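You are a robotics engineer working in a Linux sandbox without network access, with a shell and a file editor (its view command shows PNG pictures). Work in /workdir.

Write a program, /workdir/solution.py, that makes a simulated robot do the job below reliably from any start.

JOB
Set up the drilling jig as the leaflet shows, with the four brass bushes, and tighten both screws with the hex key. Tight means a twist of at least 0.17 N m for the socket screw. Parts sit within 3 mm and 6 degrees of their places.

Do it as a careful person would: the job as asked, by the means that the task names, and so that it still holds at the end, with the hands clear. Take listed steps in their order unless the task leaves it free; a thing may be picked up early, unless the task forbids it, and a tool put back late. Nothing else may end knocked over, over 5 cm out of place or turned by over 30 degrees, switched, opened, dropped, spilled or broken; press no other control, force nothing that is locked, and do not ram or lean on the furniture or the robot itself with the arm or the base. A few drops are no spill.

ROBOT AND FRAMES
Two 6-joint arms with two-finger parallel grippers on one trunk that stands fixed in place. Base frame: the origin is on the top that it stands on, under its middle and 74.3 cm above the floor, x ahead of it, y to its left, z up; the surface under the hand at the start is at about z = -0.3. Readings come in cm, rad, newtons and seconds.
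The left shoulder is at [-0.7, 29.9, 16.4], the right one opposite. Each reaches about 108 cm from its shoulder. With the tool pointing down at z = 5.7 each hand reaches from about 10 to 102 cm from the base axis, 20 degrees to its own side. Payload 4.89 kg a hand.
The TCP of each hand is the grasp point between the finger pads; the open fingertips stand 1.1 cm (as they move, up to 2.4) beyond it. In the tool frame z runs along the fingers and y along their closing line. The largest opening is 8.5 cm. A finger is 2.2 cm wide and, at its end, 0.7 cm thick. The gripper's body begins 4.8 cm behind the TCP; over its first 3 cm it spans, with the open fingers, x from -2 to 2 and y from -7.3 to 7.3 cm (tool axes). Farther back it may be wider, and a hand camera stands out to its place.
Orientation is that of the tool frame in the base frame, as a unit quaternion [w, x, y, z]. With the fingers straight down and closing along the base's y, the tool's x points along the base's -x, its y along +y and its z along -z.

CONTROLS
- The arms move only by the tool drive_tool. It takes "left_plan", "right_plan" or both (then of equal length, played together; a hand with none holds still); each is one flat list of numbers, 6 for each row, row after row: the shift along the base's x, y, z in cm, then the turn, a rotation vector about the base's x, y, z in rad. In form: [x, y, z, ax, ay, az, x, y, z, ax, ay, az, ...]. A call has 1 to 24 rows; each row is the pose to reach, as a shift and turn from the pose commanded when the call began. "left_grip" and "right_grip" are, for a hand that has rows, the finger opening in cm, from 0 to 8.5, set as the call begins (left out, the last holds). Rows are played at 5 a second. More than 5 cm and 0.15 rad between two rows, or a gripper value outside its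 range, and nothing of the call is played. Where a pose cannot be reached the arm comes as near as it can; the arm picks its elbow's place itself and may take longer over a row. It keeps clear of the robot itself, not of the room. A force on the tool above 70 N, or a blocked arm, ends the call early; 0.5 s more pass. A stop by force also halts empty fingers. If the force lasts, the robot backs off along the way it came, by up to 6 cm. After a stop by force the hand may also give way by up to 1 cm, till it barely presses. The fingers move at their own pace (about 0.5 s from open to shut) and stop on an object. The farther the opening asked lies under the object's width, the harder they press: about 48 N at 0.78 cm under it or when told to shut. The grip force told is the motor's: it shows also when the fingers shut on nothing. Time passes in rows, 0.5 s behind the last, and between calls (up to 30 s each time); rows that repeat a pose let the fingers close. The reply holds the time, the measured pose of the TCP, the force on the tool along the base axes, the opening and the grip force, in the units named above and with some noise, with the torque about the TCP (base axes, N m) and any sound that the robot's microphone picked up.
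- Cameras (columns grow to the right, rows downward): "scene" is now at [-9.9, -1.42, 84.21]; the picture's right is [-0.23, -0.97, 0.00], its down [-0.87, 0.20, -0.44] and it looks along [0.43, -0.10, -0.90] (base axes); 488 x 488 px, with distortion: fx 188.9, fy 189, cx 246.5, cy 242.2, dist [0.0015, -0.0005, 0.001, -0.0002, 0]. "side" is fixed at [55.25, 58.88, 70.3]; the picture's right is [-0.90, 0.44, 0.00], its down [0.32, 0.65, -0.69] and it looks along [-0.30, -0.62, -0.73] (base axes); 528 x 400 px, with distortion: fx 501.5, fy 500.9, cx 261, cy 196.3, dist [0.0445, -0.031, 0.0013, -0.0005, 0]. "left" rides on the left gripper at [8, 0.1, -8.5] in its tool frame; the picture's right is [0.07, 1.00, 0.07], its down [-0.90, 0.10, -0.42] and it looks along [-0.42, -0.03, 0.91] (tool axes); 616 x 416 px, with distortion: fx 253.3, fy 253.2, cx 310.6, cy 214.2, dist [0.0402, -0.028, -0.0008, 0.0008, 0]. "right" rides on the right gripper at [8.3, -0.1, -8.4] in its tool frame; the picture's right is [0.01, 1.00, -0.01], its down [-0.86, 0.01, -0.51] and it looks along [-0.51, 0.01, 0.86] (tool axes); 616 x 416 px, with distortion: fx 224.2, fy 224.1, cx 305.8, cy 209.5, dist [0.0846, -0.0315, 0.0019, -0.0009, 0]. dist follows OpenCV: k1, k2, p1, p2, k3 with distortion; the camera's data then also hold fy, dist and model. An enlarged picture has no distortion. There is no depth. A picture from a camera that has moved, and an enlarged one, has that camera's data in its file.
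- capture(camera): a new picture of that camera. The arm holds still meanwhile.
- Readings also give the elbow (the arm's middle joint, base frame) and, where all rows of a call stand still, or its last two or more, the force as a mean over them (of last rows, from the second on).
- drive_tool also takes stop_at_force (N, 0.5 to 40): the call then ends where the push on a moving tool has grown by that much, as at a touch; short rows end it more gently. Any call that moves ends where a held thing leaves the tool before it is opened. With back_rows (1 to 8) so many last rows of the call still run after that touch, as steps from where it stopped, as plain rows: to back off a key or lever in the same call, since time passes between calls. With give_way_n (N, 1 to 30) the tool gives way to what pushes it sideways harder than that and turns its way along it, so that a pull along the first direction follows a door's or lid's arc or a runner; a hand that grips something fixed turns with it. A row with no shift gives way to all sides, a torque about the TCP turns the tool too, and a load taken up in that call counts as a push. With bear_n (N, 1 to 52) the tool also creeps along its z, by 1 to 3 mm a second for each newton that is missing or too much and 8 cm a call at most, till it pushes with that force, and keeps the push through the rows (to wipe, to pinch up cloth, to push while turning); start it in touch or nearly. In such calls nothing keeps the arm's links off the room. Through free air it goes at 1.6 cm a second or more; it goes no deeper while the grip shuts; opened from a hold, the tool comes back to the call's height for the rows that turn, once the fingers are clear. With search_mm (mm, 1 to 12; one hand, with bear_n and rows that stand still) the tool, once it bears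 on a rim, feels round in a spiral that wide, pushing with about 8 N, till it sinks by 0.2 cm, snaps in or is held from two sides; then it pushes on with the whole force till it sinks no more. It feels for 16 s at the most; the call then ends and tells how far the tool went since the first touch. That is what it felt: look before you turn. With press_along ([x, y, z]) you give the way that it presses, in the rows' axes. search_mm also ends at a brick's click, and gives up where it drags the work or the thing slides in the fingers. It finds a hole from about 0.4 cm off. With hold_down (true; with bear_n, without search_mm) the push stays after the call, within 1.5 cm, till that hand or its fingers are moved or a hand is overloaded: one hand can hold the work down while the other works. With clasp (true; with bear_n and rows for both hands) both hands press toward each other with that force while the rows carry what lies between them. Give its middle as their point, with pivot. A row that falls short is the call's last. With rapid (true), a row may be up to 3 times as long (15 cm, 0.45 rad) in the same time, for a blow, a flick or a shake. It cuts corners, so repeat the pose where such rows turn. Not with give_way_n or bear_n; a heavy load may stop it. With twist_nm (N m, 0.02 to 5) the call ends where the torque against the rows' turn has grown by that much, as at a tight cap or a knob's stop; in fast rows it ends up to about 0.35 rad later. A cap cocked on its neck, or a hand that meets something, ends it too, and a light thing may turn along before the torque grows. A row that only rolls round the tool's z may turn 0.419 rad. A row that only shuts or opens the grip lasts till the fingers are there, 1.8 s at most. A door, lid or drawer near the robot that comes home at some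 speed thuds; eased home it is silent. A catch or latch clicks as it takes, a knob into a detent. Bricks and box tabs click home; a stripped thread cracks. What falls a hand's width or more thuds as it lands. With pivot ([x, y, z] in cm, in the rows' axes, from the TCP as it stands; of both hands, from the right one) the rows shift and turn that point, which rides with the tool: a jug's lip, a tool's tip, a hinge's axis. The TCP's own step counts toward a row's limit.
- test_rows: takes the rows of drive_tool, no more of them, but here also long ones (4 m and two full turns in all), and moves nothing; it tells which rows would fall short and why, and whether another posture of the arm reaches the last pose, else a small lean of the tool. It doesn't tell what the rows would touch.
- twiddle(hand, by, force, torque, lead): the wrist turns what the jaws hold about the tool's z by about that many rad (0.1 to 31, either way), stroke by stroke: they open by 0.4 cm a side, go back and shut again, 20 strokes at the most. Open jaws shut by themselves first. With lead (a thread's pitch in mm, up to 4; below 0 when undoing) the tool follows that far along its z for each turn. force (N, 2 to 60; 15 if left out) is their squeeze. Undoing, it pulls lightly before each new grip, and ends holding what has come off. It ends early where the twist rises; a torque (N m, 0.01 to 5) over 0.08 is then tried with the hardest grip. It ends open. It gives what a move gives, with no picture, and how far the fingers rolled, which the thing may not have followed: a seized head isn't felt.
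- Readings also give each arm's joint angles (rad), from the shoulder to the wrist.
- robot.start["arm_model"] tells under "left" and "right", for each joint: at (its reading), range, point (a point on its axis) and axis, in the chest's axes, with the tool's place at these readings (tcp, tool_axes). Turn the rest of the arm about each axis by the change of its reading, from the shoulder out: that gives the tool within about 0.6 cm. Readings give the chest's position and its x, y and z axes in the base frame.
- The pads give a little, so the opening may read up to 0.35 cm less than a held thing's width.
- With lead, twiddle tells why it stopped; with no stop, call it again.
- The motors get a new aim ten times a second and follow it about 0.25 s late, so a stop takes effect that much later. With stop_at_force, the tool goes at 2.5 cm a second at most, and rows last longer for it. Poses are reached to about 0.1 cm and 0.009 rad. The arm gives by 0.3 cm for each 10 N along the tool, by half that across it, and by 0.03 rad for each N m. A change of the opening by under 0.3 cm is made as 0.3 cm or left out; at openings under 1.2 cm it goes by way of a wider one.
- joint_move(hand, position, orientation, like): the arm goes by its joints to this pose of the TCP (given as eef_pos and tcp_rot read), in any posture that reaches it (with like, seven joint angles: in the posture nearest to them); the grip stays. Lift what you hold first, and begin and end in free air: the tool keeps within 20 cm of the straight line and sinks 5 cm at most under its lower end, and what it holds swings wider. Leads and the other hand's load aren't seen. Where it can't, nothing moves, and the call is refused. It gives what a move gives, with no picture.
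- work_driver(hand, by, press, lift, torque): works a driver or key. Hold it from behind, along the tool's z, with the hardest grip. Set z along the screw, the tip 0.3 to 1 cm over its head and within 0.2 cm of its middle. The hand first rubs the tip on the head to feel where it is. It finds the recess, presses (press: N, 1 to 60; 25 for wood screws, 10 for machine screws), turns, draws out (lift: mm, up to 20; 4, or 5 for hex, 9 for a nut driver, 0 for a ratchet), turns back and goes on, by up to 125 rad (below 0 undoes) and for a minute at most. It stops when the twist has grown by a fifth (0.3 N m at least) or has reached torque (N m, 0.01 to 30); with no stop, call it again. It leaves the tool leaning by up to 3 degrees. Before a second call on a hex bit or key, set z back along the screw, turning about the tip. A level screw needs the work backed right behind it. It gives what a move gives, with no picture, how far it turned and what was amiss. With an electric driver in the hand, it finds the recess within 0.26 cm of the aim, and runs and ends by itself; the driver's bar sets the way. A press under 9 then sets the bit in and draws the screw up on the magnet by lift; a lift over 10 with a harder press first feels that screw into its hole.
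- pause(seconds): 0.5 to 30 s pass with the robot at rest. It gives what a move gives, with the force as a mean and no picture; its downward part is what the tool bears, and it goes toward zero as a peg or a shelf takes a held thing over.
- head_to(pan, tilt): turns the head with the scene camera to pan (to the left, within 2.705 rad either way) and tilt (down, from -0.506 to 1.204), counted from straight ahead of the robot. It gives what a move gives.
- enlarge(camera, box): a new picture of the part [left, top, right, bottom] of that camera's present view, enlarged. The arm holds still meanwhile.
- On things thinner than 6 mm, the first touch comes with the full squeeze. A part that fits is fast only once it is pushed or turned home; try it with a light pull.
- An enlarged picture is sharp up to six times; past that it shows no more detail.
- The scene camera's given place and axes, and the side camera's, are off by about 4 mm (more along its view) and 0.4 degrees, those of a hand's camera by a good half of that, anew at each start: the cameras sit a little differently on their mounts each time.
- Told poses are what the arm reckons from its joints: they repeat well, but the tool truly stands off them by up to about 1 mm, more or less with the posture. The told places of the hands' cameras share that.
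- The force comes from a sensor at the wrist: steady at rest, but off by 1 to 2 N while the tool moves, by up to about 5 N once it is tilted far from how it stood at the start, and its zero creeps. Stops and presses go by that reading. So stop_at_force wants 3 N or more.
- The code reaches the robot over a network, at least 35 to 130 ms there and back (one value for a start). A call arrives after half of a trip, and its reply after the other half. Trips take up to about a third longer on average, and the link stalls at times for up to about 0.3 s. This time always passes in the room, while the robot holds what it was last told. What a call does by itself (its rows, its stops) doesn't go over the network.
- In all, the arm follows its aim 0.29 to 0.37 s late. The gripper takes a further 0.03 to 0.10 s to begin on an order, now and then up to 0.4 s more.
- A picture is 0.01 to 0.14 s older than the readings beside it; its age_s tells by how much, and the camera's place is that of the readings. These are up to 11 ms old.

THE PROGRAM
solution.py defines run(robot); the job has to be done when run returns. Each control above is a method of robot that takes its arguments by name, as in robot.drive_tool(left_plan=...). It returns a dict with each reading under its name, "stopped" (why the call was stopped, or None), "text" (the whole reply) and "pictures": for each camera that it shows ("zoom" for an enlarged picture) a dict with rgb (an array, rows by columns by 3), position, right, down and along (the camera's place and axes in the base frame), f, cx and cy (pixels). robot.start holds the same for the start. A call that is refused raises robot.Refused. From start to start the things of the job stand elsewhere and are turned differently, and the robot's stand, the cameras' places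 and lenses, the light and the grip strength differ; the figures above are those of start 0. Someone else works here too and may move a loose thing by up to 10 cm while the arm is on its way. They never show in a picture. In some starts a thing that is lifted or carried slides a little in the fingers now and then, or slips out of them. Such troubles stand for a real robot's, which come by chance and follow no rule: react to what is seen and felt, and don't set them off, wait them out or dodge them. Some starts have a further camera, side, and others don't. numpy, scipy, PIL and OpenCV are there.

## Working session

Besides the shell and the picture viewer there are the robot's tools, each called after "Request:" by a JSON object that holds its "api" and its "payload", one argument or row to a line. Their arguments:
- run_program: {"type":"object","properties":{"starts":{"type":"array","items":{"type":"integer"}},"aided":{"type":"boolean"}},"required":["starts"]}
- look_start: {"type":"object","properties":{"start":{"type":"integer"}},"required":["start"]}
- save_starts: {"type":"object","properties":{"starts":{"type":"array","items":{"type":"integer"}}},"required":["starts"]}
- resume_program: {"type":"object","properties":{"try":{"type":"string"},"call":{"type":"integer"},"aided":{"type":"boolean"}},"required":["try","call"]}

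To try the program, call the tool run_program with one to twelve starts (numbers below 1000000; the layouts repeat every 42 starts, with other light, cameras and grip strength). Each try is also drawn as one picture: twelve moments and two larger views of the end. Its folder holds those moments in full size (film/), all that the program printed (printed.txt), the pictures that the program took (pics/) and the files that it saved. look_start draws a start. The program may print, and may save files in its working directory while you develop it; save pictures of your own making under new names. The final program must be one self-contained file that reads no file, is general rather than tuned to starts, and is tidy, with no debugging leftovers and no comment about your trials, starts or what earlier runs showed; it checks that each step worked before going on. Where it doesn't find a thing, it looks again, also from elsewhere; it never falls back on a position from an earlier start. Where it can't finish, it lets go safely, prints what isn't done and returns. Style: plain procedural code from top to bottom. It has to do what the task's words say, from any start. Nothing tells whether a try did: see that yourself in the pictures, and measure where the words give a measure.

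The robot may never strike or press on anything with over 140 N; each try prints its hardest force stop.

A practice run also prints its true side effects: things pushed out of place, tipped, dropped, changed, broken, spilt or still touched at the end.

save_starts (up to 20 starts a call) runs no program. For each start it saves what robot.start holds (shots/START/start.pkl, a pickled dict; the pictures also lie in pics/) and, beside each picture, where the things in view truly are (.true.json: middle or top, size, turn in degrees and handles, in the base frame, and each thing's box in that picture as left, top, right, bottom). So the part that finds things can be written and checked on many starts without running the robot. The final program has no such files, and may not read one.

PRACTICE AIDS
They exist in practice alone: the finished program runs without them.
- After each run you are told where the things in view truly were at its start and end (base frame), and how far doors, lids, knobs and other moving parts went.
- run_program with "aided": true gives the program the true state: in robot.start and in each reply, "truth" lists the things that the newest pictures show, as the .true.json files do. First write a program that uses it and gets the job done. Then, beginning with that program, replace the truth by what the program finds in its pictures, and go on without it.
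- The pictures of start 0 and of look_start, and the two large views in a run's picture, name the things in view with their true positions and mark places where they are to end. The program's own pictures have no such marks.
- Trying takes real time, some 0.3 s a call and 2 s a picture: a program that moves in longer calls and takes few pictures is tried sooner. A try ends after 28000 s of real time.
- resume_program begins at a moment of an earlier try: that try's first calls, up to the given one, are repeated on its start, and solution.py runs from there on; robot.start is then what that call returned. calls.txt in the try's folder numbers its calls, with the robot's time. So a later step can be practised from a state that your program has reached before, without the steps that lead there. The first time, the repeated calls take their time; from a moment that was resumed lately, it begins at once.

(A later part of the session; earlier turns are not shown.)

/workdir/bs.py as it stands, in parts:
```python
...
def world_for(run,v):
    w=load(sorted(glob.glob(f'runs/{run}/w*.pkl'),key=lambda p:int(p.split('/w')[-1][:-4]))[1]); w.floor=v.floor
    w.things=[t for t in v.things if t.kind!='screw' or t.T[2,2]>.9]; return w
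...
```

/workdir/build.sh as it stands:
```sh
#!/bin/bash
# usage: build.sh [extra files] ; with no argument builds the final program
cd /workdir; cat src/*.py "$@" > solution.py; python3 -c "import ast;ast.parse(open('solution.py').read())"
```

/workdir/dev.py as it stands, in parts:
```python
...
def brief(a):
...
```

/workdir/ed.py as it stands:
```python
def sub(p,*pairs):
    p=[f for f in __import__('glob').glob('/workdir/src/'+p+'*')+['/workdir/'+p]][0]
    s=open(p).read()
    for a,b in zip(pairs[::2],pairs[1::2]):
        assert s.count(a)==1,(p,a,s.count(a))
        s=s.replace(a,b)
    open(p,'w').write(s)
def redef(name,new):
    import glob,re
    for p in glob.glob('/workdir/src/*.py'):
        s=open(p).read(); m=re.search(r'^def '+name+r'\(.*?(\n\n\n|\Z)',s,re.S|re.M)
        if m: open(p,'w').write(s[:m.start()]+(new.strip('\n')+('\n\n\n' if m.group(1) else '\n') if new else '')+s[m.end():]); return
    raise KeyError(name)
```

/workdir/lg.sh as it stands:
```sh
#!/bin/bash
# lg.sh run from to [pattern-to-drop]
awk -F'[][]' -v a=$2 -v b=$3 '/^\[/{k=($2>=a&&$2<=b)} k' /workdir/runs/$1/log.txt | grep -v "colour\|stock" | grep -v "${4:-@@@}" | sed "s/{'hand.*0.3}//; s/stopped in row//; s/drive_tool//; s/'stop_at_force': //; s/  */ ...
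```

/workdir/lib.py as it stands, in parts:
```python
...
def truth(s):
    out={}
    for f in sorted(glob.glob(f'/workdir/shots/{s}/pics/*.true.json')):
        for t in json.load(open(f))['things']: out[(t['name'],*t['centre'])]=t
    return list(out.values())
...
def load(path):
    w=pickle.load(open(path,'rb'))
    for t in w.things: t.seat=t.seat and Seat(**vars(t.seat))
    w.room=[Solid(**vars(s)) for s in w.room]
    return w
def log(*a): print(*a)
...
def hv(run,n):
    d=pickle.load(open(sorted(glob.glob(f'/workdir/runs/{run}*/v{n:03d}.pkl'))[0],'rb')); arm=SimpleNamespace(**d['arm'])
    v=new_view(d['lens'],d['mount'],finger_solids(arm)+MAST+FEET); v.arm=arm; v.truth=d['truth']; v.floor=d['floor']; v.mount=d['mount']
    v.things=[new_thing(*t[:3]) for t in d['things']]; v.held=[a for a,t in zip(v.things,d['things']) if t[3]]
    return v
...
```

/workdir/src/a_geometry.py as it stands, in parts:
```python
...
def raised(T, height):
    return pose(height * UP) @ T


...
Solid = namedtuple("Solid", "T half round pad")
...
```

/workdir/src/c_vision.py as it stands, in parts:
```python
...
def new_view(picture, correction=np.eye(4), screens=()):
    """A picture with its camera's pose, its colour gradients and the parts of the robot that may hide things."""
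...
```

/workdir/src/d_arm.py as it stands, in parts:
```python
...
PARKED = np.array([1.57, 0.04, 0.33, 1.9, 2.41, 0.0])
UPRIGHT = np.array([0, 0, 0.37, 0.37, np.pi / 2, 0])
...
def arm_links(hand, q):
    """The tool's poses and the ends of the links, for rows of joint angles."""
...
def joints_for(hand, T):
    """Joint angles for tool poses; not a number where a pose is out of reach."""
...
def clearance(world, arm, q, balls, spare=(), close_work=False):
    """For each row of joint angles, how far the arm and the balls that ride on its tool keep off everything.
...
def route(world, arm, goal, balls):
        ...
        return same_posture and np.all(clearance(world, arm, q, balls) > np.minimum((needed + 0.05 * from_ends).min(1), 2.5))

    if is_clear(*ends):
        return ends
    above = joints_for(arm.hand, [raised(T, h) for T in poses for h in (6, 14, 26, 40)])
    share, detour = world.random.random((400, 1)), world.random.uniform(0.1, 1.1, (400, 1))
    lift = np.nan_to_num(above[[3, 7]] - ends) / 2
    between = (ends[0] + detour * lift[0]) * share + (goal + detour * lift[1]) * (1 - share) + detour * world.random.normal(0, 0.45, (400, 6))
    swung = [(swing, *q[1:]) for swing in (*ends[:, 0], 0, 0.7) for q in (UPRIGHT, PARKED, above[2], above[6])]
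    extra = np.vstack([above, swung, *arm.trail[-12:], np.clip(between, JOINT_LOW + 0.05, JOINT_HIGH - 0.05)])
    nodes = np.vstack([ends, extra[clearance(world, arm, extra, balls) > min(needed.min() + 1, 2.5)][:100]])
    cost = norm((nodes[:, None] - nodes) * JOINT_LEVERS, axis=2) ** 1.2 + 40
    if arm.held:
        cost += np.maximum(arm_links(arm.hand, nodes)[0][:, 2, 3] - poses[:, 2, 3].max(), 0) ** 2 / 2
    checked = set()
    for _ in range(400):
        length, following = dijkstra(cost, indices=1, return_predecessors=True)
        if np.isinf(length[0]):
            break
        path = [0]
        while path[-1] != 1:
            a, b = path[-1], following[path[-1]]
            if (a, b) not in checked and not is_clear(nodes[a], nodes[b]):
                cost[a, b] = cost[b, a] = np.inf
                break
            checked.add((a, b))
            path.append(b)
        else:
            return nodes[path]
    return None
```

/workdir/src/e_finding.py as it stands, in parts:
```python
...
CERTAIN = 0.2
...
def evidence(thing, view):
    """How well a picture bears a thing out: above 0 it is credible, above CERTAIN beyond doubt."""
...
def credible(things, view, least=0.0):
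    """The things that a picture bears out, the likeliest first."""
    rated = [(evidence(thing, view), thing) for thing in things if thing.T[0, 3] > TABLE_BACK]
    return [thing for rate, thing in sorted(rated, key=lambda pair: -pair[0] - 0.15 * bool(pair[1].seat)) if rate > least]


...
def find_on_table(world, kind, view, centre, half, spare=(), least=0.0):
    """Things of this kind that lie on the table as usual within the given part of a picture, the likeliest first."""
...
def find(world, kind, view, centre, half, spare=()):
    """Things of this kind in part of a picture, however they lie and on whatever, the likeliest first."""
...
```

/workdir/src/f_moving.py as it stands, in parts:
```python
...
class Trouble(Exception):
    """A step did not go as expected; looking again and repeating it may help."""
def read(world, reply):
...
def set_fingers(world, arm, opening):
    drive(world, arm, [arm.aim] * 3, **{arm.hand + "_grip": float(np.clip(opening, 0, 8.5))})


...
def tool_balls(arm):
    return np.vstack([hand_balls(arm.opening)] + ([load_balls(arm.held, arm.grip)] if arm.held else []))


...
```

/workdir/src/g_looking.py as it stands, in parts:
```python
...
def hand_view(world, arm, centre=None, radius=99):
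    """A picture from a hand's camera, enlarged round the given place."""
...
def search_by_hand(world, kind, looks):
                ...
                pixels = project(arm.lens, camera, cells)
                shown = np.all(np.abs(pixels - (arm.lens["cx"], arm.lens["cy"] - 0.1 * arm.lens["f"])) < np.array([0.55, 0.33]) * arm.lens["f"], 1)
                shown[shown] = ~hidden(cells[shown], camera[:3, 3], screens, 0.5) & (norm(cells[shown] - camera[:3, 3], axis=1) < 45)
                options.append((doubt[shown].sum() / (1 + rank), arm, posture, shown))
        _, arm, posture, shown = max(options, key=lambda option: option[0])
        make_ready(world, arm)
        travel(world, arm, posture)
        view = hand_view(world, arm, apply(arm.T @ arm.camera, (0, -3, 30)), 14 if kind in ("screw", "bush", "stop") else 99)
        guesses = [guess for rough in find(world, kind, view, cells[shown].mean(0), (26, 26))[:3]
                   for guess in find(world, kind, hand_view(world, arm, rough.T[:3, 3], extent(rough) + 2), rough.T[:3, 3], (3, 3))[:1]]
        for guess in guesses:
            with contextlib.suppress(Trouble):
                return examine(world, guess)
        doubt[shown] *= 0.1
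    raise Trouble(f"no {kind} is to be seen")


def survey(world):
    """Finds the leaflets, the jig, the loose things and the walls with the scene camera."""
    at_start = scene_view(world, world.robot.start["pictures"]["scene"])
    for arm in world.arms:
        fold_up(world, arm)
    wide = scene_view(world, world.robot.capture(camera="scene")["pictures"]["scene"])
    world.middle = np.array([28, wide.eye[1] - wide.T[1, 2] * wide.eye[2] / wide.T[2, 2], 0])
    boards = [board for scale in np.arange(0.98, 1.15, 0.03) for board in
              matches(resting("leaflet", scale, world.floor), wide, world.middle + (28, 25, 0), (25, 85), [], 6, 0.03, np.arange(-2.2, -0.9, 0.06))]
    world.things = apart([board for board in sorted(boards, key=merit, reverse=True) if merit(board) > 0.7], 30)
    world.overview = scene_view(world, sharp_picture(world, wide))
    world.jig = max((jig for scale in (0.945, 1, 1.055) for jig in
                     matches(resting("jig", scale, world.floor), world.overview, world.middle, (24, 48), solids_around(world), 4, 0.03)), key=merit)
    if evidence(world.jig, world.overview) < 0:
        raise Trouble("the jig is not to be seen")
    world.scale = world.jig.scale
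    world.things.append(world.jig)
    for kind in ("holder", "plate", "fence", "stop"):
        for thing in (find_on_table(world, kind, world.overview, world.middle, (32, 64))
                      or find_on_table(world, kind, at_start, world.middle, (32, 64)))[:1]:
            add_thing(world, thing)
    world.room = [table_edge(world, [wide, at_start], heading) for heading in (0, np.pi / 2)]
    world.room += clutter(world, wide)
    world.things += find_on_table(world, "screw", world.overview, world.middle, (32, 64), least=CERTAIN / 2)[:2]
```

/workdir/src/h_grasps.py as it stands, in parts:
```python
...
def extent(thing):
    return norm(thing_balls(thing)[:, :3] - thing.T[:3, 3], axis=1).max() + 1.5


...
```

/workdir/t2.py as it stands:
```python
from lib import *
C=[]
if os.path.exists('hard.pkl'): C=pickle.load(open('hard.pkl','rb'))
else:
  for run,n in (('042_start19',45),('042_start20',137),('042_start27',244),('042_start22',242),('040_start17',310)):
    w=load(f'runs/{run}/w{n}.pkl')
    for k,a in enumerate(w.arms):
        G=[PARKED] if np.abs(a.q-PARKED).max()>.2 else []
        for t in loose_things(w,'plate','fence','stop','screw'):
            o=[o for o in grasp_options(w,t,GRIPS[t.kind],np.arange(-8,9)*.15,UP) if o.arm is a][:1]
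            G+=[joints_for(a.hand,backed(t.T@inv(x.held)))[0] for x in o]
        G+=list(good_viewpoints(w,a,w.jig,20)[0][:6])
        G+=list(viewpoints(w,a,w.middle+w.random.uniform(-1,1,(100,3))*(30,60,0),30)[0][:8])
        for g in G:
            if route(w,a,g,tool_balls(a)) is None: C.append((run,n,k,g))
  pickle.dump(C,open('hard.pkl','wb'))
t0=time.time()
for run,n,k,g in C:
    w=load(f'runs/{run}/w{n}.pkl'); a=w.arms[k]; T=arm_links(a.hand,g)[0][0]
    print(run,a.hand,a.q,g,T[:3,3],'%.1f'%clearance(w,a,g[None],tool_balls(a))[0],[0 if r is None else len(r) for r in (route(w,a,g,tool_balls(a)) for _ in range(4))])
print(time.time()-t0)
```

```bash
cd /workdir && sed -i "s/a=w.arms\[k\]; T=/a=w.arms[k]; g=PARKED if abs(g-PARKED).max()<.2 else g; a.q=PARKED if abs(a.q-PARKED).max()<.2 else a.q; T=/" t2.py && python3 t2.py; export W=170; ./lg.sh 042_start27 244 330 "find\|off\|forget" | head -30
```

```text
042_start19 right [1.57 0.04 0.33 1.9  2.41 0.  ] [1.11 0.83 1.02 1.85 1.57 0.17] [29.13 34.68 10.06] 6.0 [4, 4, 0, 0]
042_start19 right [1.57 0.04 0.33 1.9  2.41 0.  ] [ 1.2   1.05  0.65  1.85  1.57 -0.03] [25.68 46.03 10.21] 3.3 [3, 3, 0, 0]
042_start19 right [1.57 0.04 0.33 1.9  2.41 0.  ] [0.84 0.15 2.28 2.85 1.52 1.36] [29.05  5.63 10.76] 6.0 [4, 3, 3, 4]
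042_start19 right [1.57 0.04 0.33 1.9  2.41 0.  ] [1.09 0.67 0.99 1.41 1.76 0.37] [29.75 23.52 20.58] 6.0 [4, 4, 0, 4]
042_start19 right [1.57 0.04 0.33 1.9  2.41 0.  ] [0.98 0.57 1.32 2.14 1.26 2.1 ] [30.64 32.39 19.68] 6.0 [3, 3, 3, 3]
042_start27 left [1.17 0.38 1.97 2.69 2.22 1.03] [1.57 0.04 0.33 1.9  2.41 0.  ] [ 10.63   9.57 104.75] 2.9 [3, 0, 0, 0]
042_start27 right [1.57 0.04 0.33 1.9  2.41 0.  ] [ 2.65 -0.24  2.54  1.75  2.11 -0.7 ] [ -9.21 -34.9    8.71] 3.6 [0, 5, 0, 5]
040_start17 left [1.28 0.82 1.36 2.66 2.34 0.92] [1.57 0.04 0.33 1.9  2.41 0.  ] [ 10.63   9.57 104.75] 2.9 [0, 0, 0, 0]
41.23084235191345
[244] confirm <screw [ 35.58 -12.56 3.48] yaw -91.6 tilt 0.0 m0.59 s0.57> [-0.06 0.04 -0.01 0. 0. 0. ]
[244] put left seat(plate,[ 35.64 -12.6 3.48]) -> None
[244] install screw seat(plate,[ 35.64 -12.6 3.48]) -> <screw [ 35.58 -12.56 3.48] yaw -91.6 tilt 0.0 m0.68 s1.00>
[244] == install screw
[247] examine <screw [ -3.27 -32.65 0.47] yaw -159.3 tilt 84.2 m0.23 s1.00> TROUBLE the screw is not where it was seen
[247] install screw seat(plate,[ 35.52 -17.03 3.48]) TROUBLE the screw is not where it was seen
[247] TROUBLE the screw is not where it was seen
[248] free_hand -> None
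[255] examine <screw [5.13 0.83 0.46] yaw -92.7 tilt 84.2 m0.39 s0.80> TROUBLE no hand can look at the screw
[267] examine <screw [ 35.95 -25.31 2.21] yaw 0.0 tilt 84.2 m0.48 s0.82> TROUBLE the screw is not where it was seen
[276] examine <screw [-0.78 -5.25 0.47] yaw -10.9 tilt 84.2 m0.21 s1.00> TROUBLE the screw is not where it was seen
[279] examine <screw [-0.77 -5.27 0.47] yaw -10.7 tilt 84.2 m0.24 s1.00> TROUBLE the screw is not where it was seen
[282] examine <screw [ 1.09 -5.23 0.47] yaw -168.5 tilt 84.2 m0.26 s1.00> TROUBLE the screw is not where it was seen
[282] search_by_hand screw 5 TROUBLE no screw is to be seen
[290] search_by_hand screw 14 TROUBLE no clear way for the arm
[290] install screw seat(plate,[ 35.52 -17.03 3.48]) TROUBLE no clear way for the arm
[290] TROUBLE no clear way for the arm
[291] free_hand -> None
[305] examine <screw [ 15.48 -55.23 0.46] yaw 155.8 tilt 84.2 m0.80 s1.00> -> <screw [ 15.48 -55.23 0.46] yaw 155.8 tilt 84.2 m0.80 s1.00>
[305] search_by_hand screw 14 -> <screw [ 15.48 -55.23 0.46] yaw 155.8 tilt 84.2 m0.80 s1.00>
[308] examine <screw [ 15.46 -55.24 0.45] yaw 155.8 tilt 84.2 m0.80 s1.00> -> <screw [ 15.46 -55.24 0.45] yaw 155.8 tilt 84.2 m0.80 s1.00>
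[308] halfway_seat <screw [ 15.46 -55.24 0.45] yaw 155.8 tilt 84.2 m0.80 s1.00> [seat(plate,[ 35.52 -17.03 4.79])] inf -> seat(table,[41. 9.26 0.46])
[308] grasp <screw [ 15.46 -55.24 0.45] yaw 155.8 tilt 84.2 m0.80 s1.00> plan(right 2.50 3.18 zin[0.88 0. 0.48])
[308] pick <screw [ 15.46 -55.24 0.45] yaw 155.8 tilt 84.2 m0.80 s1.00> [seat(table,[41. 9.26 1.06])] TROUBLE no clear way for the arm
[308] install screw seat(plate,[ 35.52 -17.03 3.48]) TROUBLE no clear way for the arm
[308] TROUBLE no clear way for the arm
[309] free_hand -> None
[312] examine <screw [ 15.5 -55.22 0.45] yaw 155.8 tilt 84.2 m0.80 s1.00> -> <screw [ 15.5 -55.22 0.45] yaw 155.8 tilt 84.2 m0.80 s1.00>
[315] examine <screw [ 15.52 -55.18 0.47] yaw 158.2 tilt 84.2 m0.80 s1.00> -> <screw [ 15.52 -55.18 0.47] yaw 158.2 tilt 84.2 m0.80 s1.00>
[315] halfway_seat <screw [ 15.52 -55.18 0.47] yaw 158.2 tilt 84.2 m0.80 s1.00> [seat(plate,[ 35.52 -17.03 4.79])] inf -> seat(table,[41. 9.26 0.46])
```

```bash
cd /workdir && cat > t3.py <<'E'
from lib import *
C=pickle.load(open('hard.pkl','rb'))
for run,n,k,g in (C[0],C[5],C[-1]):
    w=load(f'runs/{run}/w{n}.pkl'); a=w.arms[k]; b=tool_balls(a)
    far=g if abs(g-PARKED).max()>.2 else a.q
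    A=joints_for(a.hand,[raised(arm_links(a.hand,far)[0][0],h) for h in (0,6,14,26,40)]); print(A,clearance(w,a,A,b))
    c=lambda p,q:'%.1f'%clearance(w,a,np.linspace(p,q,40),b).min()
    for s in (0,.4,.7):
        P=np.r_[s,PARKED[1:]]; print(s,c(PARKED,P),[(c(P,x),c(P,np.r_[s,x[1:]]),c(np.r_[s,x[1:]],x)) for x in A[:4]])
E
python3 t3.py
```

```text
[[1.11 0.83 1.02 1.85 1.57 0.17]
 [1.11 0.79 0.93 1.72 1.57 0.17]
 [1.11 0.78 0.75 1.53 1.57 0.17]
 [ nan  nan  nan  nan  nan  nan]
 [ nan  nan  nan  nan  nan  nan]] [ 6.  6.  6. -9. -9.]
0 0.7 [('0.7', '-16.7', '-16.1'), ('0.7', '-16.1', '-16.1'), ('0.7', '-16.1', '-16.1'), ('-9.0', 'nan', '-9.0')]
0.4 2.9 [('2.9', '-7.8', '-5.6'), ('2.9', '-6.4', '-5.6'), ('2.9', '-5.6', '-5.6'), ('-9.0', 'nan', '-9.0')]
0.7 2.9 [('2.9', '-4.4', '-4.4'), ('2.9', '-2.9', '-2.9'), ('2.9', '-1.2', '-1.3'), ('-9.0', 'nan', '-9.0')]
[[1.17 0.38 1.97 2.7  2.22 1.03]
 [1.17 0.29 1.91 2.54 2.22 1.03]
 [1.17 0.19 1.8  2.33 2.22 1.03]
 [1.17 0.11 1.57 2.03 2.22 1.03]
 [1.17 0.14 1.19 1.66 2.22 1.03]] [6. 6. 6. 6. 6.]
0 2.9 [('2.9', '-4.2', '-4.0'), ('2.9', '-2.5', '-2.8'), ('2.9', '-1.2', '-1.2'), ('2.9', '2.9', '4.2')]
0.4 2.9 [('2.9', '-0.4', '0.9'), ('2.9', '1.9', '3.5'), ('2.9', '2.9', '6.0'), ('2.9', '2.9', '6.0')]
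0.7 2.9 [('2.9', '2.9', '3.0'), ('2.9', '2.9', '5.8'), ('2.9', '2.9', '6.0'), ('2.9', '2.9', '6.0')]
[[1.28 0.82 1.36 2.66 2.34 0.92]
 [1.28 0.75 1.32 2.55 2.34 0.92]
 [1.28 0.67 1.24 2.38 2.34 0.92]
 [1.28 0.61 1.03 2.11 2.34 0.92]
 [1.28 0.67 0.56 1.71 2.34 0.92]] [ 2.98  4.79  6.    3.52 -6.11]
0 2.9 [('-1.0', '-27.2', '-24.4'), ('0.6', '-26.0', '-24.4'), ('2.6', '-24.8', '-24.4'), ('2.9', '-24.4', '-24.4')]
0.4 2.9 [('2.9', '-16.8', '-14.4'), ('2.9', '-15.8', '-14.4'), ('2.9', '-14.8', '-14.4'), ('2.9', '-14.4', '-14.4')]
0.7 2.9 [('2.9', '-4.6', '-6.1'), ('2.9', '-3.5', '-4.4'), ('2.9', '-0.0', '-1.9'), ('2.9', '0.7', '0.7')]
```

```bash
cd /workdir && python3 - <<'E'
from ed import *
sub('d_','''                cost[a, b] = cost[b, a] = np.inf
''','''                cost[a, b] = cost[b, a] = np.inf
                cost[[a, b]] += 15
''','''for swing in (*ends[:, 0], 0, 0.7) for q in (UPRIGHT, PARKED, above[2], above[6])]''','''for swing in (*ends[:, 0], 0, 0.7) for q in (UPRIGHT, PARKED)]''')
E
python3 t2.py
```

```text
042_start19 right [1.57 0.04 0.33 1.9  2.41 0.  ] [1.11 0.83 1.02 1.85 1.57 0.17] [29.13 34.68 10.06] 6.0 [3, 3, 3, 3]
042_start19 right [1.57 0.04 0.33 1.9  2.41 0.  ] [ 1.2   1.05  0.65  1.85  1.57 -0.03] [25.68 46.03 10.21] 3.3 [3, 3, 3, 3]
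042_start19 right [1.57 0.04 0.33 1.9  2.41 0.  ] [0.84 0.15 2.28 2.85 1.52 1.36] [29.05  5.63 10.76] 6.0 [3, 3, 3, 4]
042_start19 right [1.57 0.04 0.33 1.9  2.41 0.  ] [1.09 0.67 0.99 1.41 1.76 0.37] [29.75 23.52 20.58] 6.0 [3, 3, 3, 3]
042_start19 right [1.57 0.04 0.33 1.9  2.41 0.  ] [0.98 0.57 1.32 2.14 1.26 2.1 ] [30.64 32.39 19.68] 6.0 [3, 3, 3, 3]
042_start27 left [1.17 0.38 1.97 2.69 2.22 1.03] [1.57 0.04 0.33 1.9  2.41 0.  ] [ 10.63   9.57 104.75] 2.9 [3, 3, 3, 4]
042_start27 right [1.57 0.04 0.33 1.9  2.41 0.  ] [ 2.65 -0.24  2.54  1.75  2.11 -0.7 ] [ -9.21 -34.9    8.71] 3.6 [4, 4, 4, 3]
040_start17 left [1.28 0.82 1.36 2.66 2.34 0.92] [1.57 0.04 0.33 1.9  2.41 0.  ] [ 10.63   9.57 104.75] 2.9 [3, 3, 3, 3]
18.830639123916626
```

```bash
cd /workdir && cat > t3.py <<'E'
from bs import *
import re
T=[];F=[]
for d in sorted(glob.glob('runs/04[02]*')):
    run=d[5:]; tr=[]
    for l in open(d+'/log.txt'):
        m=re.match(r'\[(\d+)\] find +screw +\[([^\]]*)\] \[3 3\] ->',l)
        if m:
            n=int(m[1]); p=np.array(m[2].split(),float); v=hv(run,n); w=world_for(run,v)
            f=find(w,'screw',v,p,(3,3))
            if not f: continue
            f=f[0]; tr=[np.array(x.split(),float) for x in re.findall(r'search_by_hand +screw \d+ -> <screw \[([^\]]*)\]',open(d+'/log.txt').read())]
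            (T if any(norm(f.T[:3,3]-c)<1.5 for c in tr) else F).append('%.2f'%evidence(f,v)+'s'*bool(f.seat))
print(sorted(T));print(sorted(F))
for d in sorted(glob.glob('runs/042*')):
    w=load(sorted(glob.glob(f'{d}/w*.pkl'),key=lambda p:int(p.split('/w')[-1][:-4]))[0]); old=[t for t in w.things if t.kind=='screw']; w.things=[t for t in w.things if t.kind!='screw']
    v=new_view(w.overview.lens,screens=[Solid(**vars(s)) for s in w.overview.screens]); tr=[np.array(t['centre']) for t in truth(int(d.split('start')[1])) if 'screw' in t['name']]
    print(d[5:],len(old),['%s%.2f'%('+' if min(norm((f.T[:3,3]-c)[:2]) for c in tr)<2.5 else 'x',evidence(f,v)) for f in find_on_table(w,'screw',v,w.middle,(32,64),least=.07)])
E
python3 t3.py
```

```text
['0.10', '0.33', '0.36', '0.44', '0.44', '0.50', '0.52', '0.52', '0.57', '0.60', '0.61', '0.62', '0.62', '0.62', '0.65', '0.66']
['0.00', '0.00', '0.01', '0.02', '0.02', '0.02', '0.03', '0.03', '0.04', '0.04', '0.05', '0.05', '0.05', '0.05', '0.06', '0.07', '0.11', '0.17', '0.19', '0.32s', '0.35']
042_start16 1 ['+0.25']
042_start18 2 ['+0.42', '+0.39']
042_start19 2 ['+0.48', '+0.40', 'x0.10']
042_start20 2 ['+0.42', '+0.39', 'x0.08']
042_start21 2 ['+0.47', '+0.39', 'x0.11']
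042_start22 2 ['x0.23', 'x0.13']
042_start23 2 ['+0.49', '+0.43']
042_start24 2 ['+0.52', '+0.38', 'x0.10']
042_start25 2 ['+0.43', '+0.40']
042_start26 2 ['+0.53', '+0.32']
042_start27 2 ['+0.40', 'x0.12']
042_start28 2 ['+0.53', '+0.47']
```

```bash
cd /workdir && python3 - <<'E'
from ed import *
sub('g_','''        guesses = [guess for rough in find(world, kind, view, cells[shown].mean(0), (26, 26))[:3]
                   for guess in find(world, kind, hand_view(world, arm, rough.T[:3, 3], extent(rough) + 2), rough.T[:3, 3], (3, 3))[:1]]
''','''        guesses = []
        for rough in find(world, kind, view, cells[shown].mean(0), (26, 26))[:3]:
            enlarged = hand_view(world, arm, rough.T[:3, 3], extent(rough) + 2)
            guesses += credible(find(world, kind, enlarged, rough.T[:3, 3], (3, 3)), enlarged, CERTAIN / 3)[:1]
''','least=CERTAIN / 2)[:2]','least=CERTAIN / 1.5)[:2]')
E
for d in runs/03[016]* runs/04[02]*; do grep -a -B2 "drive_tool.*left the tool" $d/log.txt | grep -av measure_grip | sed "s#^#${d:5} #; s/  */ /g" | cut -c1-210; done
```

```text
030_start1 [190] pick <screw [22.82 11.93 4.27] yaw -84.8 tilt 83.7 m0.70 s1.00> [seat(table,[ 49. -36.49 0.56])] -> right
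030_start1 [194] * drive_tool {} t 293.2 stopped in row 6 (right hand): the held thing left the tool {'heard': 'thud'} [54.96, -32.45, 22.51] F [0.4, -0.5, 0.2] M [0.05, 0.07, -0.02] 0.0
030_start4 [163] pick <plate [36.12 21.63 4.36] yaw 151.4 tilt 0.2 m0.81 s1.00> [seat(jig,[28.46 -1.09 3.45])] -> right
030_start4 [165] * drive_tool {} t 242.7 stopped in row 12 (right hand): the held thing left the tool {} [32.04, 6.2, 10.64] F [0.3, 0.7, -0.1] M [-0.12, 0.05, 0.02] 0.0
036_start12 [152] pick <screw [ 39.09 -14.59 4.01] yaw -144.5 tilt 82.9 m0.44 s1.00> [seat(table,[16. 16.64 0.6 ])] -> right
036_start12 [156] * drive_tool {} t 233.2 stopped in row 24 (right hand): the held thing left the tool {'heard': 'thud'} [20.32, 15.88, 11.68] F [0.3, 0.2, -0.7] M [-0.03, 0.04, 0.02] 0.0
036_start12 --
036_start12 [526] tighten seat(plate,[34.52 -1.4 10.29]) TROUBLE the screw does not come tight
036_start12 [526] TROUBLE the screw does not come tight
036_start12 [530] * drive_tool {} t 1198.9 stopped in row 14 (left hand): the held thing left the tool {'heard': 'thud, thud'} [34.71, -24.09, 17.74] F [-0.3, 0.1, -0.1] M [0.0, -0.02, -0.01] 0.0
036_start7 [119] pick <stop [18.27 -7.29 4.41] yaw -137.0 tilt 0.6 m0.92 s1.00> [seat(jig,[25.28 9.94 2.42])] -> right
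036_start7 [121] * drive_tool {} t 177.0 stopped in row 16 (right hand): the held thing left the tool {} [21.42, 0.92, 8.17] F [0.1, -0.2, 0.0] M [0.05, 0.0, 0.01] 0.0
036_start7 --
036_start7 [290] pick <screw [ 23.02 -12.73 3.96] yaw 13.8 tilt 69.9 m0.59 s1.00> [seat(table,[49. 30.62 0.76])] -> right
036_start7 [294] * drive_tool {} t 453.1 stopped in row 16 (right hand): the held thing left the tool {'heard': 'thud'} [50.42, 20.83, 36.23] F [-0.3, 0.3, -0.5] M [0.03, -0.07, -0.01] 0.0
036_start9 [193] install screw seat(plate,[33.47 13.08 2.78]) TROUBLE the screw can't be brought to its place as it is held
036_start9 [193] TROUBLE the screw can't be brought to its place as it is held
036_start9 [196] * drive_tool {} t 291.3 stopped in row 8 (left hand): the held thing left the tool {} [35.95, -25.82, 12.96] F [-0.3, 0.4, 0.6] M [-0.06, -0.05, -0.02] 0.0
040_start12 [200] pick <screw [ 47.03 -42.24 3.82] yaw 88.8 tilt 84.0 m0.43 s1.00> [seat(plate,[34.5 -1.39 4.32])] -> right
040_start12 [202] * drive_tool {} t 284.8 stopped in row 7 (right hand): the held thing left the tool {'heard': 'thud'} [45.29, -33.21, 11.97] F [0.7, 0.3, 0.7] M [0.01, 0.1, -0.06] 0.0
040_start7 [119] off [ 0.01 -0.01 -3.39 0.14 -0.02 -0.15] <jig [29.3 1.56 0.69] yaw -86.6 tilt 0.0 m0.86 s0.37>
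040_start7 [122] * drive_tool {'stop_at_force': 6} t 178.4 stopped in row 7 (right hand): the held thing left the tool {} [33.84, 1.89, 6.77] F [-0.4, -0.3, 0.1] M [0.06, -0.05, 0.01] 0.0
042_start19 [241] pick <screw [ 41.31 -16.7 4.37] yaw -152.9 tilt 84.2 m0.65 s1.00> [seat(table,[ 47. -21.36 1.01])] -> right
042_start19 [243] * drive_tool {} t 354.1 stopped in row 8 (right hand): the held thing left the tool {} [42.4, -18.32, 6.61] F [-0.7, -0.3, 0.9] M [0.01, -0.12, -0.06] 0.0
042_start27 [62] pick <fence [22.77 15.1 4.69] yaw -60.9 tilt 0.1 m0.94 s1.00> [seat(jig,[ 35.6 -14.81 2.47])] -> right
042_start27 [64] * drive_tool {} t 107.5 stopped in row 8 (right hand): the held thing left the tool {} [31.17, 3.95, 9.7] F [-0.4, -0.3, -1.0] M [0.02, -0.04, 0.0] 0.0
042_start28 [87] pick <stop [19.24 19.63 4.87] yaw -20.8 tilt 0.4 m0.96 s1.00> [seat(jig,[27.11 4.87 2.82])] -> right
042_start28 [89] * drive_tool {} t 131.8 stopped in row 5 (right hand): the held thing left the tool {} [20.84, 17.64, 7.42] F [0.2, 0.2, 0.2] M [-0.04, 0.04, -0.01] 0.0
042_start28 --
042_start28 [265] pick <screw [ 30.76 -19.91 4.36] yaw 163.6 tilt 84.2 m0.75 s1.00> [seat(plate,[35.67 -5.48 5.11])] -> left
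042_start28 [267] * drive_tool {} t 393.2 stopped in row 17 (left hand): the held thing left the tool {} [29.86, -17.95, 10.53] F [0.1, 0.7, 1.1] M [-0.07, 0.11, -0.09] 0.0
```

```bash
cd /workdir && cat > exp/e24.py <<'E'

_follow=follow; DROP={}; RNG=[None]; KINDS=[['key'],['bush'],['plate','stop','screw']]
def follow(world,arm,poses):
    if RNG[0] is None:
        RNG[0]=r=np.random.default_rng(int(abs(world.robot.start['pictures']['left']['f']*1000)))
        for ks in KINDS:
            k=str(r.choice(ks)); DROP[k]=int(r.integers({'key':2,'bush':4,'screw':2}.get(k,1)))
        log('DROPS',DROP)
    k=arm.held and arm.held.kind
    if k in DROP and len(poses)>6 and traceback.extract_stack()[-2].name=='travel':
        DROP[k]-=1
        if DROP[k]<0:
            del DROP[k]; n=int(RNG[0].integers(1,len(poses))); _follow(world,arm,poses[:n])
            log('TROUBLE FORCED',brief(arm.held))
            set_fingers(world,arm,arm.opening+1); set_fingers(world,arm,0); set_fingers(world,arm,0); raise Trouble('dropped')
    _follow(world,arm,poses)
E
./build.sh dev.py exp/e24.py
```

```text
(no output)
```

Request:
{"api": "run_program", "payload": {
  "starts": [29,30,31,32,33,34,35,36,37,38],
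  "aided": true
}}

```text
start 29: the program ran to its end; ended at 2509 s after 1148 calls; force stops 0; side effects: none; picture: runs/043_start29/film.png
truly, at the start (base frame, cm): jig fence middle [18.7, 5.8, -0.2], turned 86.0 degrees; side stop middle [32.7, 13.3, -0.1], turned 52.0 degrees; bush plate middle [31.9, 35.6, -0.3], turned -60.0 degrees; brass bush middle [23.3, -26.2, 3.1], turned 17.0 degrees; brass bush middle [23.2, -30.2, 3.1], turned -153.0 degrees; brass bush middle [23.1, -34.2, 3.1], turned -13.0 degrees; brass bush middle [23.0, -38.3, 3.1], turned 2.0 degrees; socket screw middle [15.6, -34.3, -0.4], turned -111.0 degrees; socket screw middle [36.2, -20.1, -0.4], turned -58.0 degrees; hex key middle [34.8, -29.4, 5.1], turned -91.0 degrees; leaflet middle [56.0, -3.3, 13.0], turned -85.0 degrees; black bush middle [28.2, -30.3, 3.1], turned -91.0 degrees; bush holder middle [28.7, -32.3, 1.1], turned -91.0 degrees; black bush middle [28.3, -26.3, 3.1], turned -91.0 degrees
truly, at the end (base frame, cm): jig fence middle [33.1, -6.4, 1.6], turned -90.0 degrees; side stop middle [25.6, 1.6, 1.7], turned 89.0 degrees; bush plate middle [31.9, -6.5, 2.9], turned -90.0 degrees; brass bush middle [23.3, -26.2, 3.1], turned 17.0 degrees; brass bush middle [23.2, -30.2, 3.1], turned -153.0 degrees; brass bush middle [23.1, -34.2, 3.1], turned -13.0 degrees; brass bush middle [23.0, -38.3, 3.1], turned 2.0 degrees; socket screw middle [15.6, -34.3, -0.4], turned -111.0 degrees; socket screw middle [33.1, -4.2, 2.6], turned -89.0 degrees
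Not done: screws, tightening, key back in its holder, bushes (no screw is to be seen).

start 30: the program ran to its end; ended at 1545 s after 691 calls; force stops 0; side effects: none; picture: runs/043_start30/film.png
truly, at the start (base frame, cm): jig fence middle [29.7, 28.4, -0.2], turned 70.0 degrees; side stop middle [3.9, 16.0, -0.1], turned -142.0 degrees; bush plate middle [33.2, 45.7, -0.3], turned 28.0 degrees; brass bush middle [23.4, -12.0, 2.9], turned 25.0 degrees; brass bush middle [21.5, -15.2, 2.9], turned -43.0 degrees; brass bush middle [19.6, -18.5, 2.9], turned 4.0 degrees; brass bush middle [17.7, -21.7, 2.9], turned -177.0 degrees; socket screw middle [8.6, -10.8, -0.4], turned -180.0 degrees; socket screw middle [27.3, -7.3, -0.4], turned -30.0 degrees; leaflet middle [49.2, 8.3, 12.3], turned -98.0 degrees; hex key middle [31.3, -19.8, 4.8], turned -120.0 degrees; leaflet middle [50.8, 77.1, 12.3], turned -89.0 degrees; black bush middle [27.4, -14.3, 2.9], turned -120.0 degrees; cabinet leg middle [25.6, 68.9, 4.8], turned -89.0 degrees; black bush middle [25.5, -17.6, 2.9], turned -120.0 degrees; bush holder middle [25.0, -19.4, 1.0], turned -120.0 degrees
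truly, at the end (base frame, cm): 
Not done: bushes (there is no way to grasp the bush).

start 31: the program ran to its end; ended at 2030 s after 977 calls; force stops 0; side effects: none; picture: runs/043_start31/film.png
truly, at the start (base frame, cm): jig fence middle [48.7, 31.8, 0.7], turned -43.0 degrees; side stop middle [44.5, 19.2, 0.8], turned 172.0 degrees; bush plate middle [21.8, 30.2, 0.6], turned 82.0 degrees; brass bush middle [16.0, -13.7, 3.9], turned -96.0 degrees; brass bush middle [17.6, -17.2, 3.9], turned 43.0 degrees; brass bush middle [19.3, -20.7, 3.9], turned 61.0 degrees; brass bush middle [21.0, -24.2, 3.9], turned -62.0 degrees; socket screw middle [25.5, -28.5, 0.5], turned -159.0 degrees; socket screw middle [24.7, -34.5, 0.5], turned -110.0 degrees; leaflet middle [58.1, 0.5, 12.3], turned -95.0 degrees; hex key middle [27.3, -11.5, 5.8], turned -65.0 degrees
truly, at the end (base frame, cm): jig fence middle [36.2, 4.6, 2.4], turned -96.0 degrees; side stop middle [29.7, 13.1, 2.5], turned -95.0 degrees; bush plate middle [35.1, 4.8, 3.7], turned -95.0 degrees; brass bush middle [33.7, 7.8, 4.3], turned -172.0 degrees; brass bush middle [33.2, 2.0, 4.3], turned -95.0 degrees; brass bush middle [13.9, -1.3, 0.8], turned 25.0 degrees; brass bush middle [34.0, 10.4, 4.3], turned -17.0 degrees; socket screw middle [36.1, 2.5, 3.0], turned 137.0 degrees; socket screw middle [36.5, 6.8, 3.0], turned -142.0 degrees
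Not done: bushes (there is no way to grasp the bush).

start 32: the program ran to its end; ended at 1898 s after 945 calls; force stops 0; side effects: none; picture: runs/043_start32/film.png
truly, at the start (base frame, cm): jig fence middle [12.2, -19.7, 0.3], turned -142.0 degrees; side stop middle [38.8, -48.6, 0.4], turned -8.0 degrees; bush plate middle [36.5, -18.5, 0.2], turned -18.0 degrees; brass bush middle [24.0, -80.4, 3.4], turned -65.0 degrees; brass bush middle [24.1, -84.1, 3.4], turned -173.0 degrees; brass bush middle [24.1, -87.8, 3.4], turned 110.0 degrees; brass bush middle [24.2, -91.5, 3.4], turned -141.0 degrees; socket screw middle [22.4, -49.9, 0.1], turned 135.0 degrees; socket screw middle [23.1, -65.8, 0.1], turned 118.0 degrees; hex key middle [34.7, -83.0, 5.2], turned -89.0 degrees; black bush middle [28.7, -84.0, 3.4], turned -89.0 degrees; black bush middle [28.6, -80.3, 3.4], turned -89.0 degrees; bush holder middle [29.2, -85.9, 1.5], turned -89.0 degrees; cabinet leg middle [35.3, 8.2, 5.0], turned -90.0 degrees; cabinet leg middle [26.8, 8.3, 5.0], turned -90.0 degrees; cabinet leg middle [35.4, 16.8, 5.0], turned -90.0 degrees
truly, at the end (base frame, cm): 
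Not done: bushes (there is no way to grasp the bush).

start 33: the program ran to its end; ended at 726 s after 467 calls; force stops 0; side effects: none; picture: runs/043_start33/film.png
truly, at the start (base frame, cm): jig fence middle [32.3, 54.6, 0.5], turned -86.0 degrees; side stop middle [37.9, 23.5, 0.6], turned -173.0 degrees; bush plate middle [17.9, 11.6, 0.4], turned 107.0 degrees; socket screw middle [23.1, 0.0, 0.3], turned 41.0 degrees; leaflet middle [55.9, 17.4, 13.1], turned -82.0 degrees; hex key middle [30.8, -15.1, 5.5], turned -87.0 degrees; black bush middle [24.7, -16.4, 3.7], turned -87.0 degrees; bush holder middle [25.3, -18.3, 1.7], turned -87.0 degrees; black bush middle [24.5, -12.6, 3.7], turned -87.0 degrees
truly, at the end (base frame, cm): jig fence middle [35.0, 11.5, 2.2], turned 97.0 degrees; side stop middle [27.0, 18.3, 2.3], turned 97.0 degrees; bush plate middle [33.8, 11.4, 3.4], turned -83.0 degrees; brass bush middle [19.7, -12.9, 3.7], turned 126.0 degrees; socket screw middle [35.2, 9.5, 3.2], turned -69.0 degrees; socket screw middle [34.7, 13.6, 3.0], turned -160.0 degrees
Not done: tightening, key back in its holder, bushes (the key is not where it was seen).

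start 34: the program ran to its end; ended at 530 s after 370 calls; force stops 0; side effects: none; picture: runs/043_start34/film.png
truly, at the start (base frame, cm): jig fence middle [48.7, 38.7, 0.3], turned -70.0 degrees; side stop middle [22.6, 31.7, 0.4], turned -62.0 degrees; bush plate middle [12.9, 13.5, 0.2], turned 108.0 degrees; brass bush middle [26.0, -15.2, 3.8], turned -102.0 degrees; brass bush middle [25.1, -19.3, 3.8], turned 173.0 degrees; brass bush middle [24.2, -23.5, 3.8], turned 78.0 degrees; brass bush middle [23.3, -27.6, 3.8], turned 73.0 degrees; socket screw middle [15.8, -16.3, 0.1], turned 125.0 degrees; socket screw middle [18.9, -37.7, 0.1], turned 120.0 degrees; leaflet middle [55.6, 0.4, 13.2], turned -87.0 degrees; hex key middle [37.2, -20.8, 5.9], turned -102.0 degrees; black bush middle [30.3, -20.4, 3.8], turned -102.0 degrees; bush holder middle [30.3, -22.6, 1.7], turned -102.0 degrees; black bush middle [31.2, -16.3, 3.8], turned -102.0 degrees
truly, at the end (base frame, cm): jig fence middle [33.1, 4.1, 2.2], turned -88.0 degrees; side stop middle [24.9, 12.3, 2.3], turned -89.0 degrees; bush plate middle [31.9, 4.0, 3.6], turned -88.0 degrees; brass bush middle [26.0, -15.2, 3.8], turned -102.0 degrees; brass bush middle [25.1, -19.3, 3.8], turned 173.0 degrees; brass bush middle [24.2, -23.5, 3.8], turned 78.0 degrees; brass bush middle [23.3, -27.6, 3.8], turned 73.0 degrees; socket screw middle [33.2, 1.8, 3.3], turned 62.0 degrees; socket screw middle [33.0, 6.5, 3.3], turned -164.0 degrees
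Not done: tightening, key back in its holder, bushes (there is no way to grasp the key).

start 35: the program ran to its end; ended at 1461 s after 722 calls; force stops 0; side effects: none; picture: runs/043_start35/film.png
truly, at the start (base frame, cm): jig fence middle [38.1, 50.2, 0.0], turned 24.0 degrees; side stop middle [41.2, 34.2, 0.1], turned -78.0 degrees; bush plate middle [31.5, 34.1, -0.1], turned 97.0 degrees; brass bush middle [19.7, -17.2, 3.2], turned 77.0 degrees; brass bush middle [19.6, -21.1, 3.2], turned 21.0 degrees; brass bush middle [19.5, -25.0, 3.2], turned -53.0 degrees; brass bush middle [19.4, -28.8, 3.2], turned -37.0 degrees; socket screw middle [28.0, -9.8, -0.2], turned -137.0 degrees; socket screw middle [38.4, -7.4, -0.2], turned 60.0 degrees; leaflet middle [58.6, 6.7, 12.4], turned -84.0 degrees; hex key middle [30.8, -20.3, 5.1], turned -91.0 degrees; black bush middle [24.5, -17.3, 3.2], turned -91.0 degrees; black bush middle [24.5, -21.2, 3.2], turned -91.0 degrees; bush holder middle [24.9, -23.1, 1.2], turned -91.0 degrees
truly, at the end (base frame, cm): jig fence middle [35.8, 7.4, 1.7], turned 95.0 degrees; side stop middle [27.8, 14.5, 1.8], turned -85.0 degrees; bush plate middle [34.6, 7.3, 3.0], turned -85.0 degrees; brass bush middle [32.8, 10.0, 3.6], turned 157.0 degrees; brass bush middle [53.7, -22.5, 0.1], turned 145.0 degrees; brass bush middle [33.2, 4.3, 3.6], turned -92.0 degrees; brass bush middle [32.6, 12.6, 3.6], turned 164.0 degrees; socket screw middle [36.0, 5.2, 2.3], turned 80.0 degrees; socket screw middle [35.6, 9.5, 2.3], turned 175.0 degrees
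Not done: bushes (there is no way to grasp the bush).

start 36: the program ran to its end; ended at 1652 s after 947 calls; force stops 0; side effects: none; picture: runs/043_start36/film.png
truly, at the start (base frame, cm): jig fence middle [45.9, 30.8, 0.5], turned -154.0 degrees; side stop middle [20.1, 0.7, 0.5], turned -152.0 degrees; bush plate middle [5.9, 15.9, 0.4], turned 95.0 degrees; brass bush middle [29.7, -22.8, 3.7], turned 131.0 degrees; brass bush middle [31.0, -26.5, 3.7], turned 57.0 degrees; brass bush middle [32.2, -30.1, 3.7], turned -145.0 degrees; brass bush middle [33.5, -33.8, 3.7], turned -99.0 degrees; socket screw middle [25.1, -44.2, 0.3], turned -57.0 degrees; socket screw middle [18.1, -16.3, 0.3], turned 5.0 degrees; leaflet middle [59.4, -2.6, 12.5], turned -87.0 degrees; hex key middle [41.2, -21.9, 5.6], turned -71.0 degrees; black bush middle [35.5, -24.9, 3.7], turned -71.0 degrees; bush holder middle [36.6, -26.6, 1.7], turned -71.0 degrees; black bush middle [34.3, -21.2, 3.7], turned -71.0 degrees
truly, at the end (base frame, cm): jig fence middle [37.0, -4.6, 2.2], turned 91.0 degrees; side stop middle [29.6, 3.0, 2.3], turned -89.0 degrees; bush plate middle [35.9, -4.6, 3.5], turned -89.0 degrees; brass bush middle [29.7, -22.8, 3.7], turned 131.0 degrees; brass bush middle [31.0, -26.5, 3.7], turned 57.0 degrees; brass bush middle [32.2, -30.1, 3.7], turned -145.0 degrees; brass bush middle [33.5, -33.8, 3.7], turned -99.0 degrees; socket screw middle [37.0, -6.7, 3.2], turned -177.0 degrees; socket screw middle [37.0, -2.5, 2.9], turned -162.0 degrees
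Not done: tightening, key back in its holder, bushes (no clear way for the arm).

start 37: the program ran to its end; ended at 1366 s after 788 calls; force stops 0; side effects: none; picture: runs/043_start37/film.png
truly, at the start (base frame, cm): jig fence middle [22.5, -20.0, 0.3], turned -151.0 degrees; side stop middle [36.0, -49.9, 0.4], turned 41.0 degrees; bush plate middle [3.6, -20.4, 0.2], turned -75.0 degrees; brass bush middle [3.4, -82.1, 3.5], turned 85.0 degrees; brass bush middle [3.2, -85.9, 3.5], turned 117.0 degrees; brass bush middle [3.0, -89.7, 3.5], turned -95.0 degrees; brass bush middle [2.8, -93.5, 3.5], turned -31.0 degrees; socket screw middle [0.7, -61.7, 0.1], turned -136.0 degrees; socket screw middle [27.9, -75.8, 0.1], turned -32.0 degrees; hex key middle [14.2, -85.5, 5.4], turned -93.0 degrees; cabinet leg middle [33.8, 2.2, 5.7], turned -95.0 degrees; cabinet leg middle [24.2, 3.0, 5.7], turned -95.0 degrees; cabinet leg middle [34.6, 11.8, 5.7], turned -95.0 degrees; black bush middle [8.2, -82.3, 3.5], turned -93.0 degrees; black bush middle [8.0, -86.1, 3.5], turned -93.0 degrees; cabinet leg middle [25.0, 12.6, 5.7], turned -95.0 degrees
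truly, at the end (base frame, cm): jig fence middle [27.7, -58.7, 2.0], turned 85.0 degrees; side stop middle [21.2, -50.5, 2.1], turned 85.0 degrees; bush plate middle [26.5, -58.6, 3.3], turned -95.0 degrees; brass bush middle [25.2, -55.7, 3.9], turned -156.0 degrees; brass bush middle [24.7, -61.2, 3.9], turned -64.0 degrees; brass bush middle [25.4, -53.1, 3.9], turned 98.0 degrees; brass bush middle [24.5, -63.8, 3.9], turned 35.0 degrees; socket screw middle [27.5, -60.8, 2.6], turned 175.0 degrees; socket screw middle [27.9, -56.6, 2.6], turned 58.0 degrees
The jig is set up and both screws are tight.

start 38: the program ran to its end; ended at 1314 s after 743 calls; force stops 0; side effects: none; picture: runs/043_start38/film.png
truly, at the start (base frame, cm): jig fence middle [36.7, 26.8, 0.6], turned -79.0 degrees; side stop middle [12.4, 12.0, 0.7], turned -15.0 degrees; bush plate middle [24.4, 33.0, 0.5], turned 78.0 degrees; brass bush middle [8.2, -11.1, 3.8], turned -137.0 degrees; brass bush middle [7.6, -14.8, 3.8], turned 150.0 degrees; brass bush middle [7.0, -18.6, 3.8], turned 92.0 degrees; brass bush middle [6.5, -22.4, 3.8], turned -55.0 degrees; socket screw middle [23.7, -42.3, 0.4], turned 154.0 degrees; socket screw middle [39.1, -5.6, 0.4], turned 85.0 degrees; leaflet middle [55.4, 6.6, 13.2], turned -94.0 degrees; hex key middle [18.6, -15.5, 5.7], turned -99.0 degrees
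truly, at the end (base frame, cm): jig fence middle [31.3, 2.3, 2.3], turned 83.0 degrees; side stop middle [25.0, 10.7, 2.4], turned 83.0 degrees; bush plate middle [30.1, 2.4, 3.6], turned -97.0 degrees; brass bush middle [8.2, -11.1, 3.8], turned -137.0 degrees; brass bush middle [7.6, -14.8, 3.8], turned 150.0 degrees; brass bush middle [7.0, -18.6, 3.8], turned 92.0 degrees; brass bush middle [6.5, -22.4, 3.8], turned -55.0 degrees; socket screw middle [31.5, 4.4, 3.3], turned -139.0 degrees; socket screw middle [31.0, 0.2, 3.3], turned 128.0 degrees
Not done: tightening, key back in its holder, bushes (there is no way to grasp the key).
```

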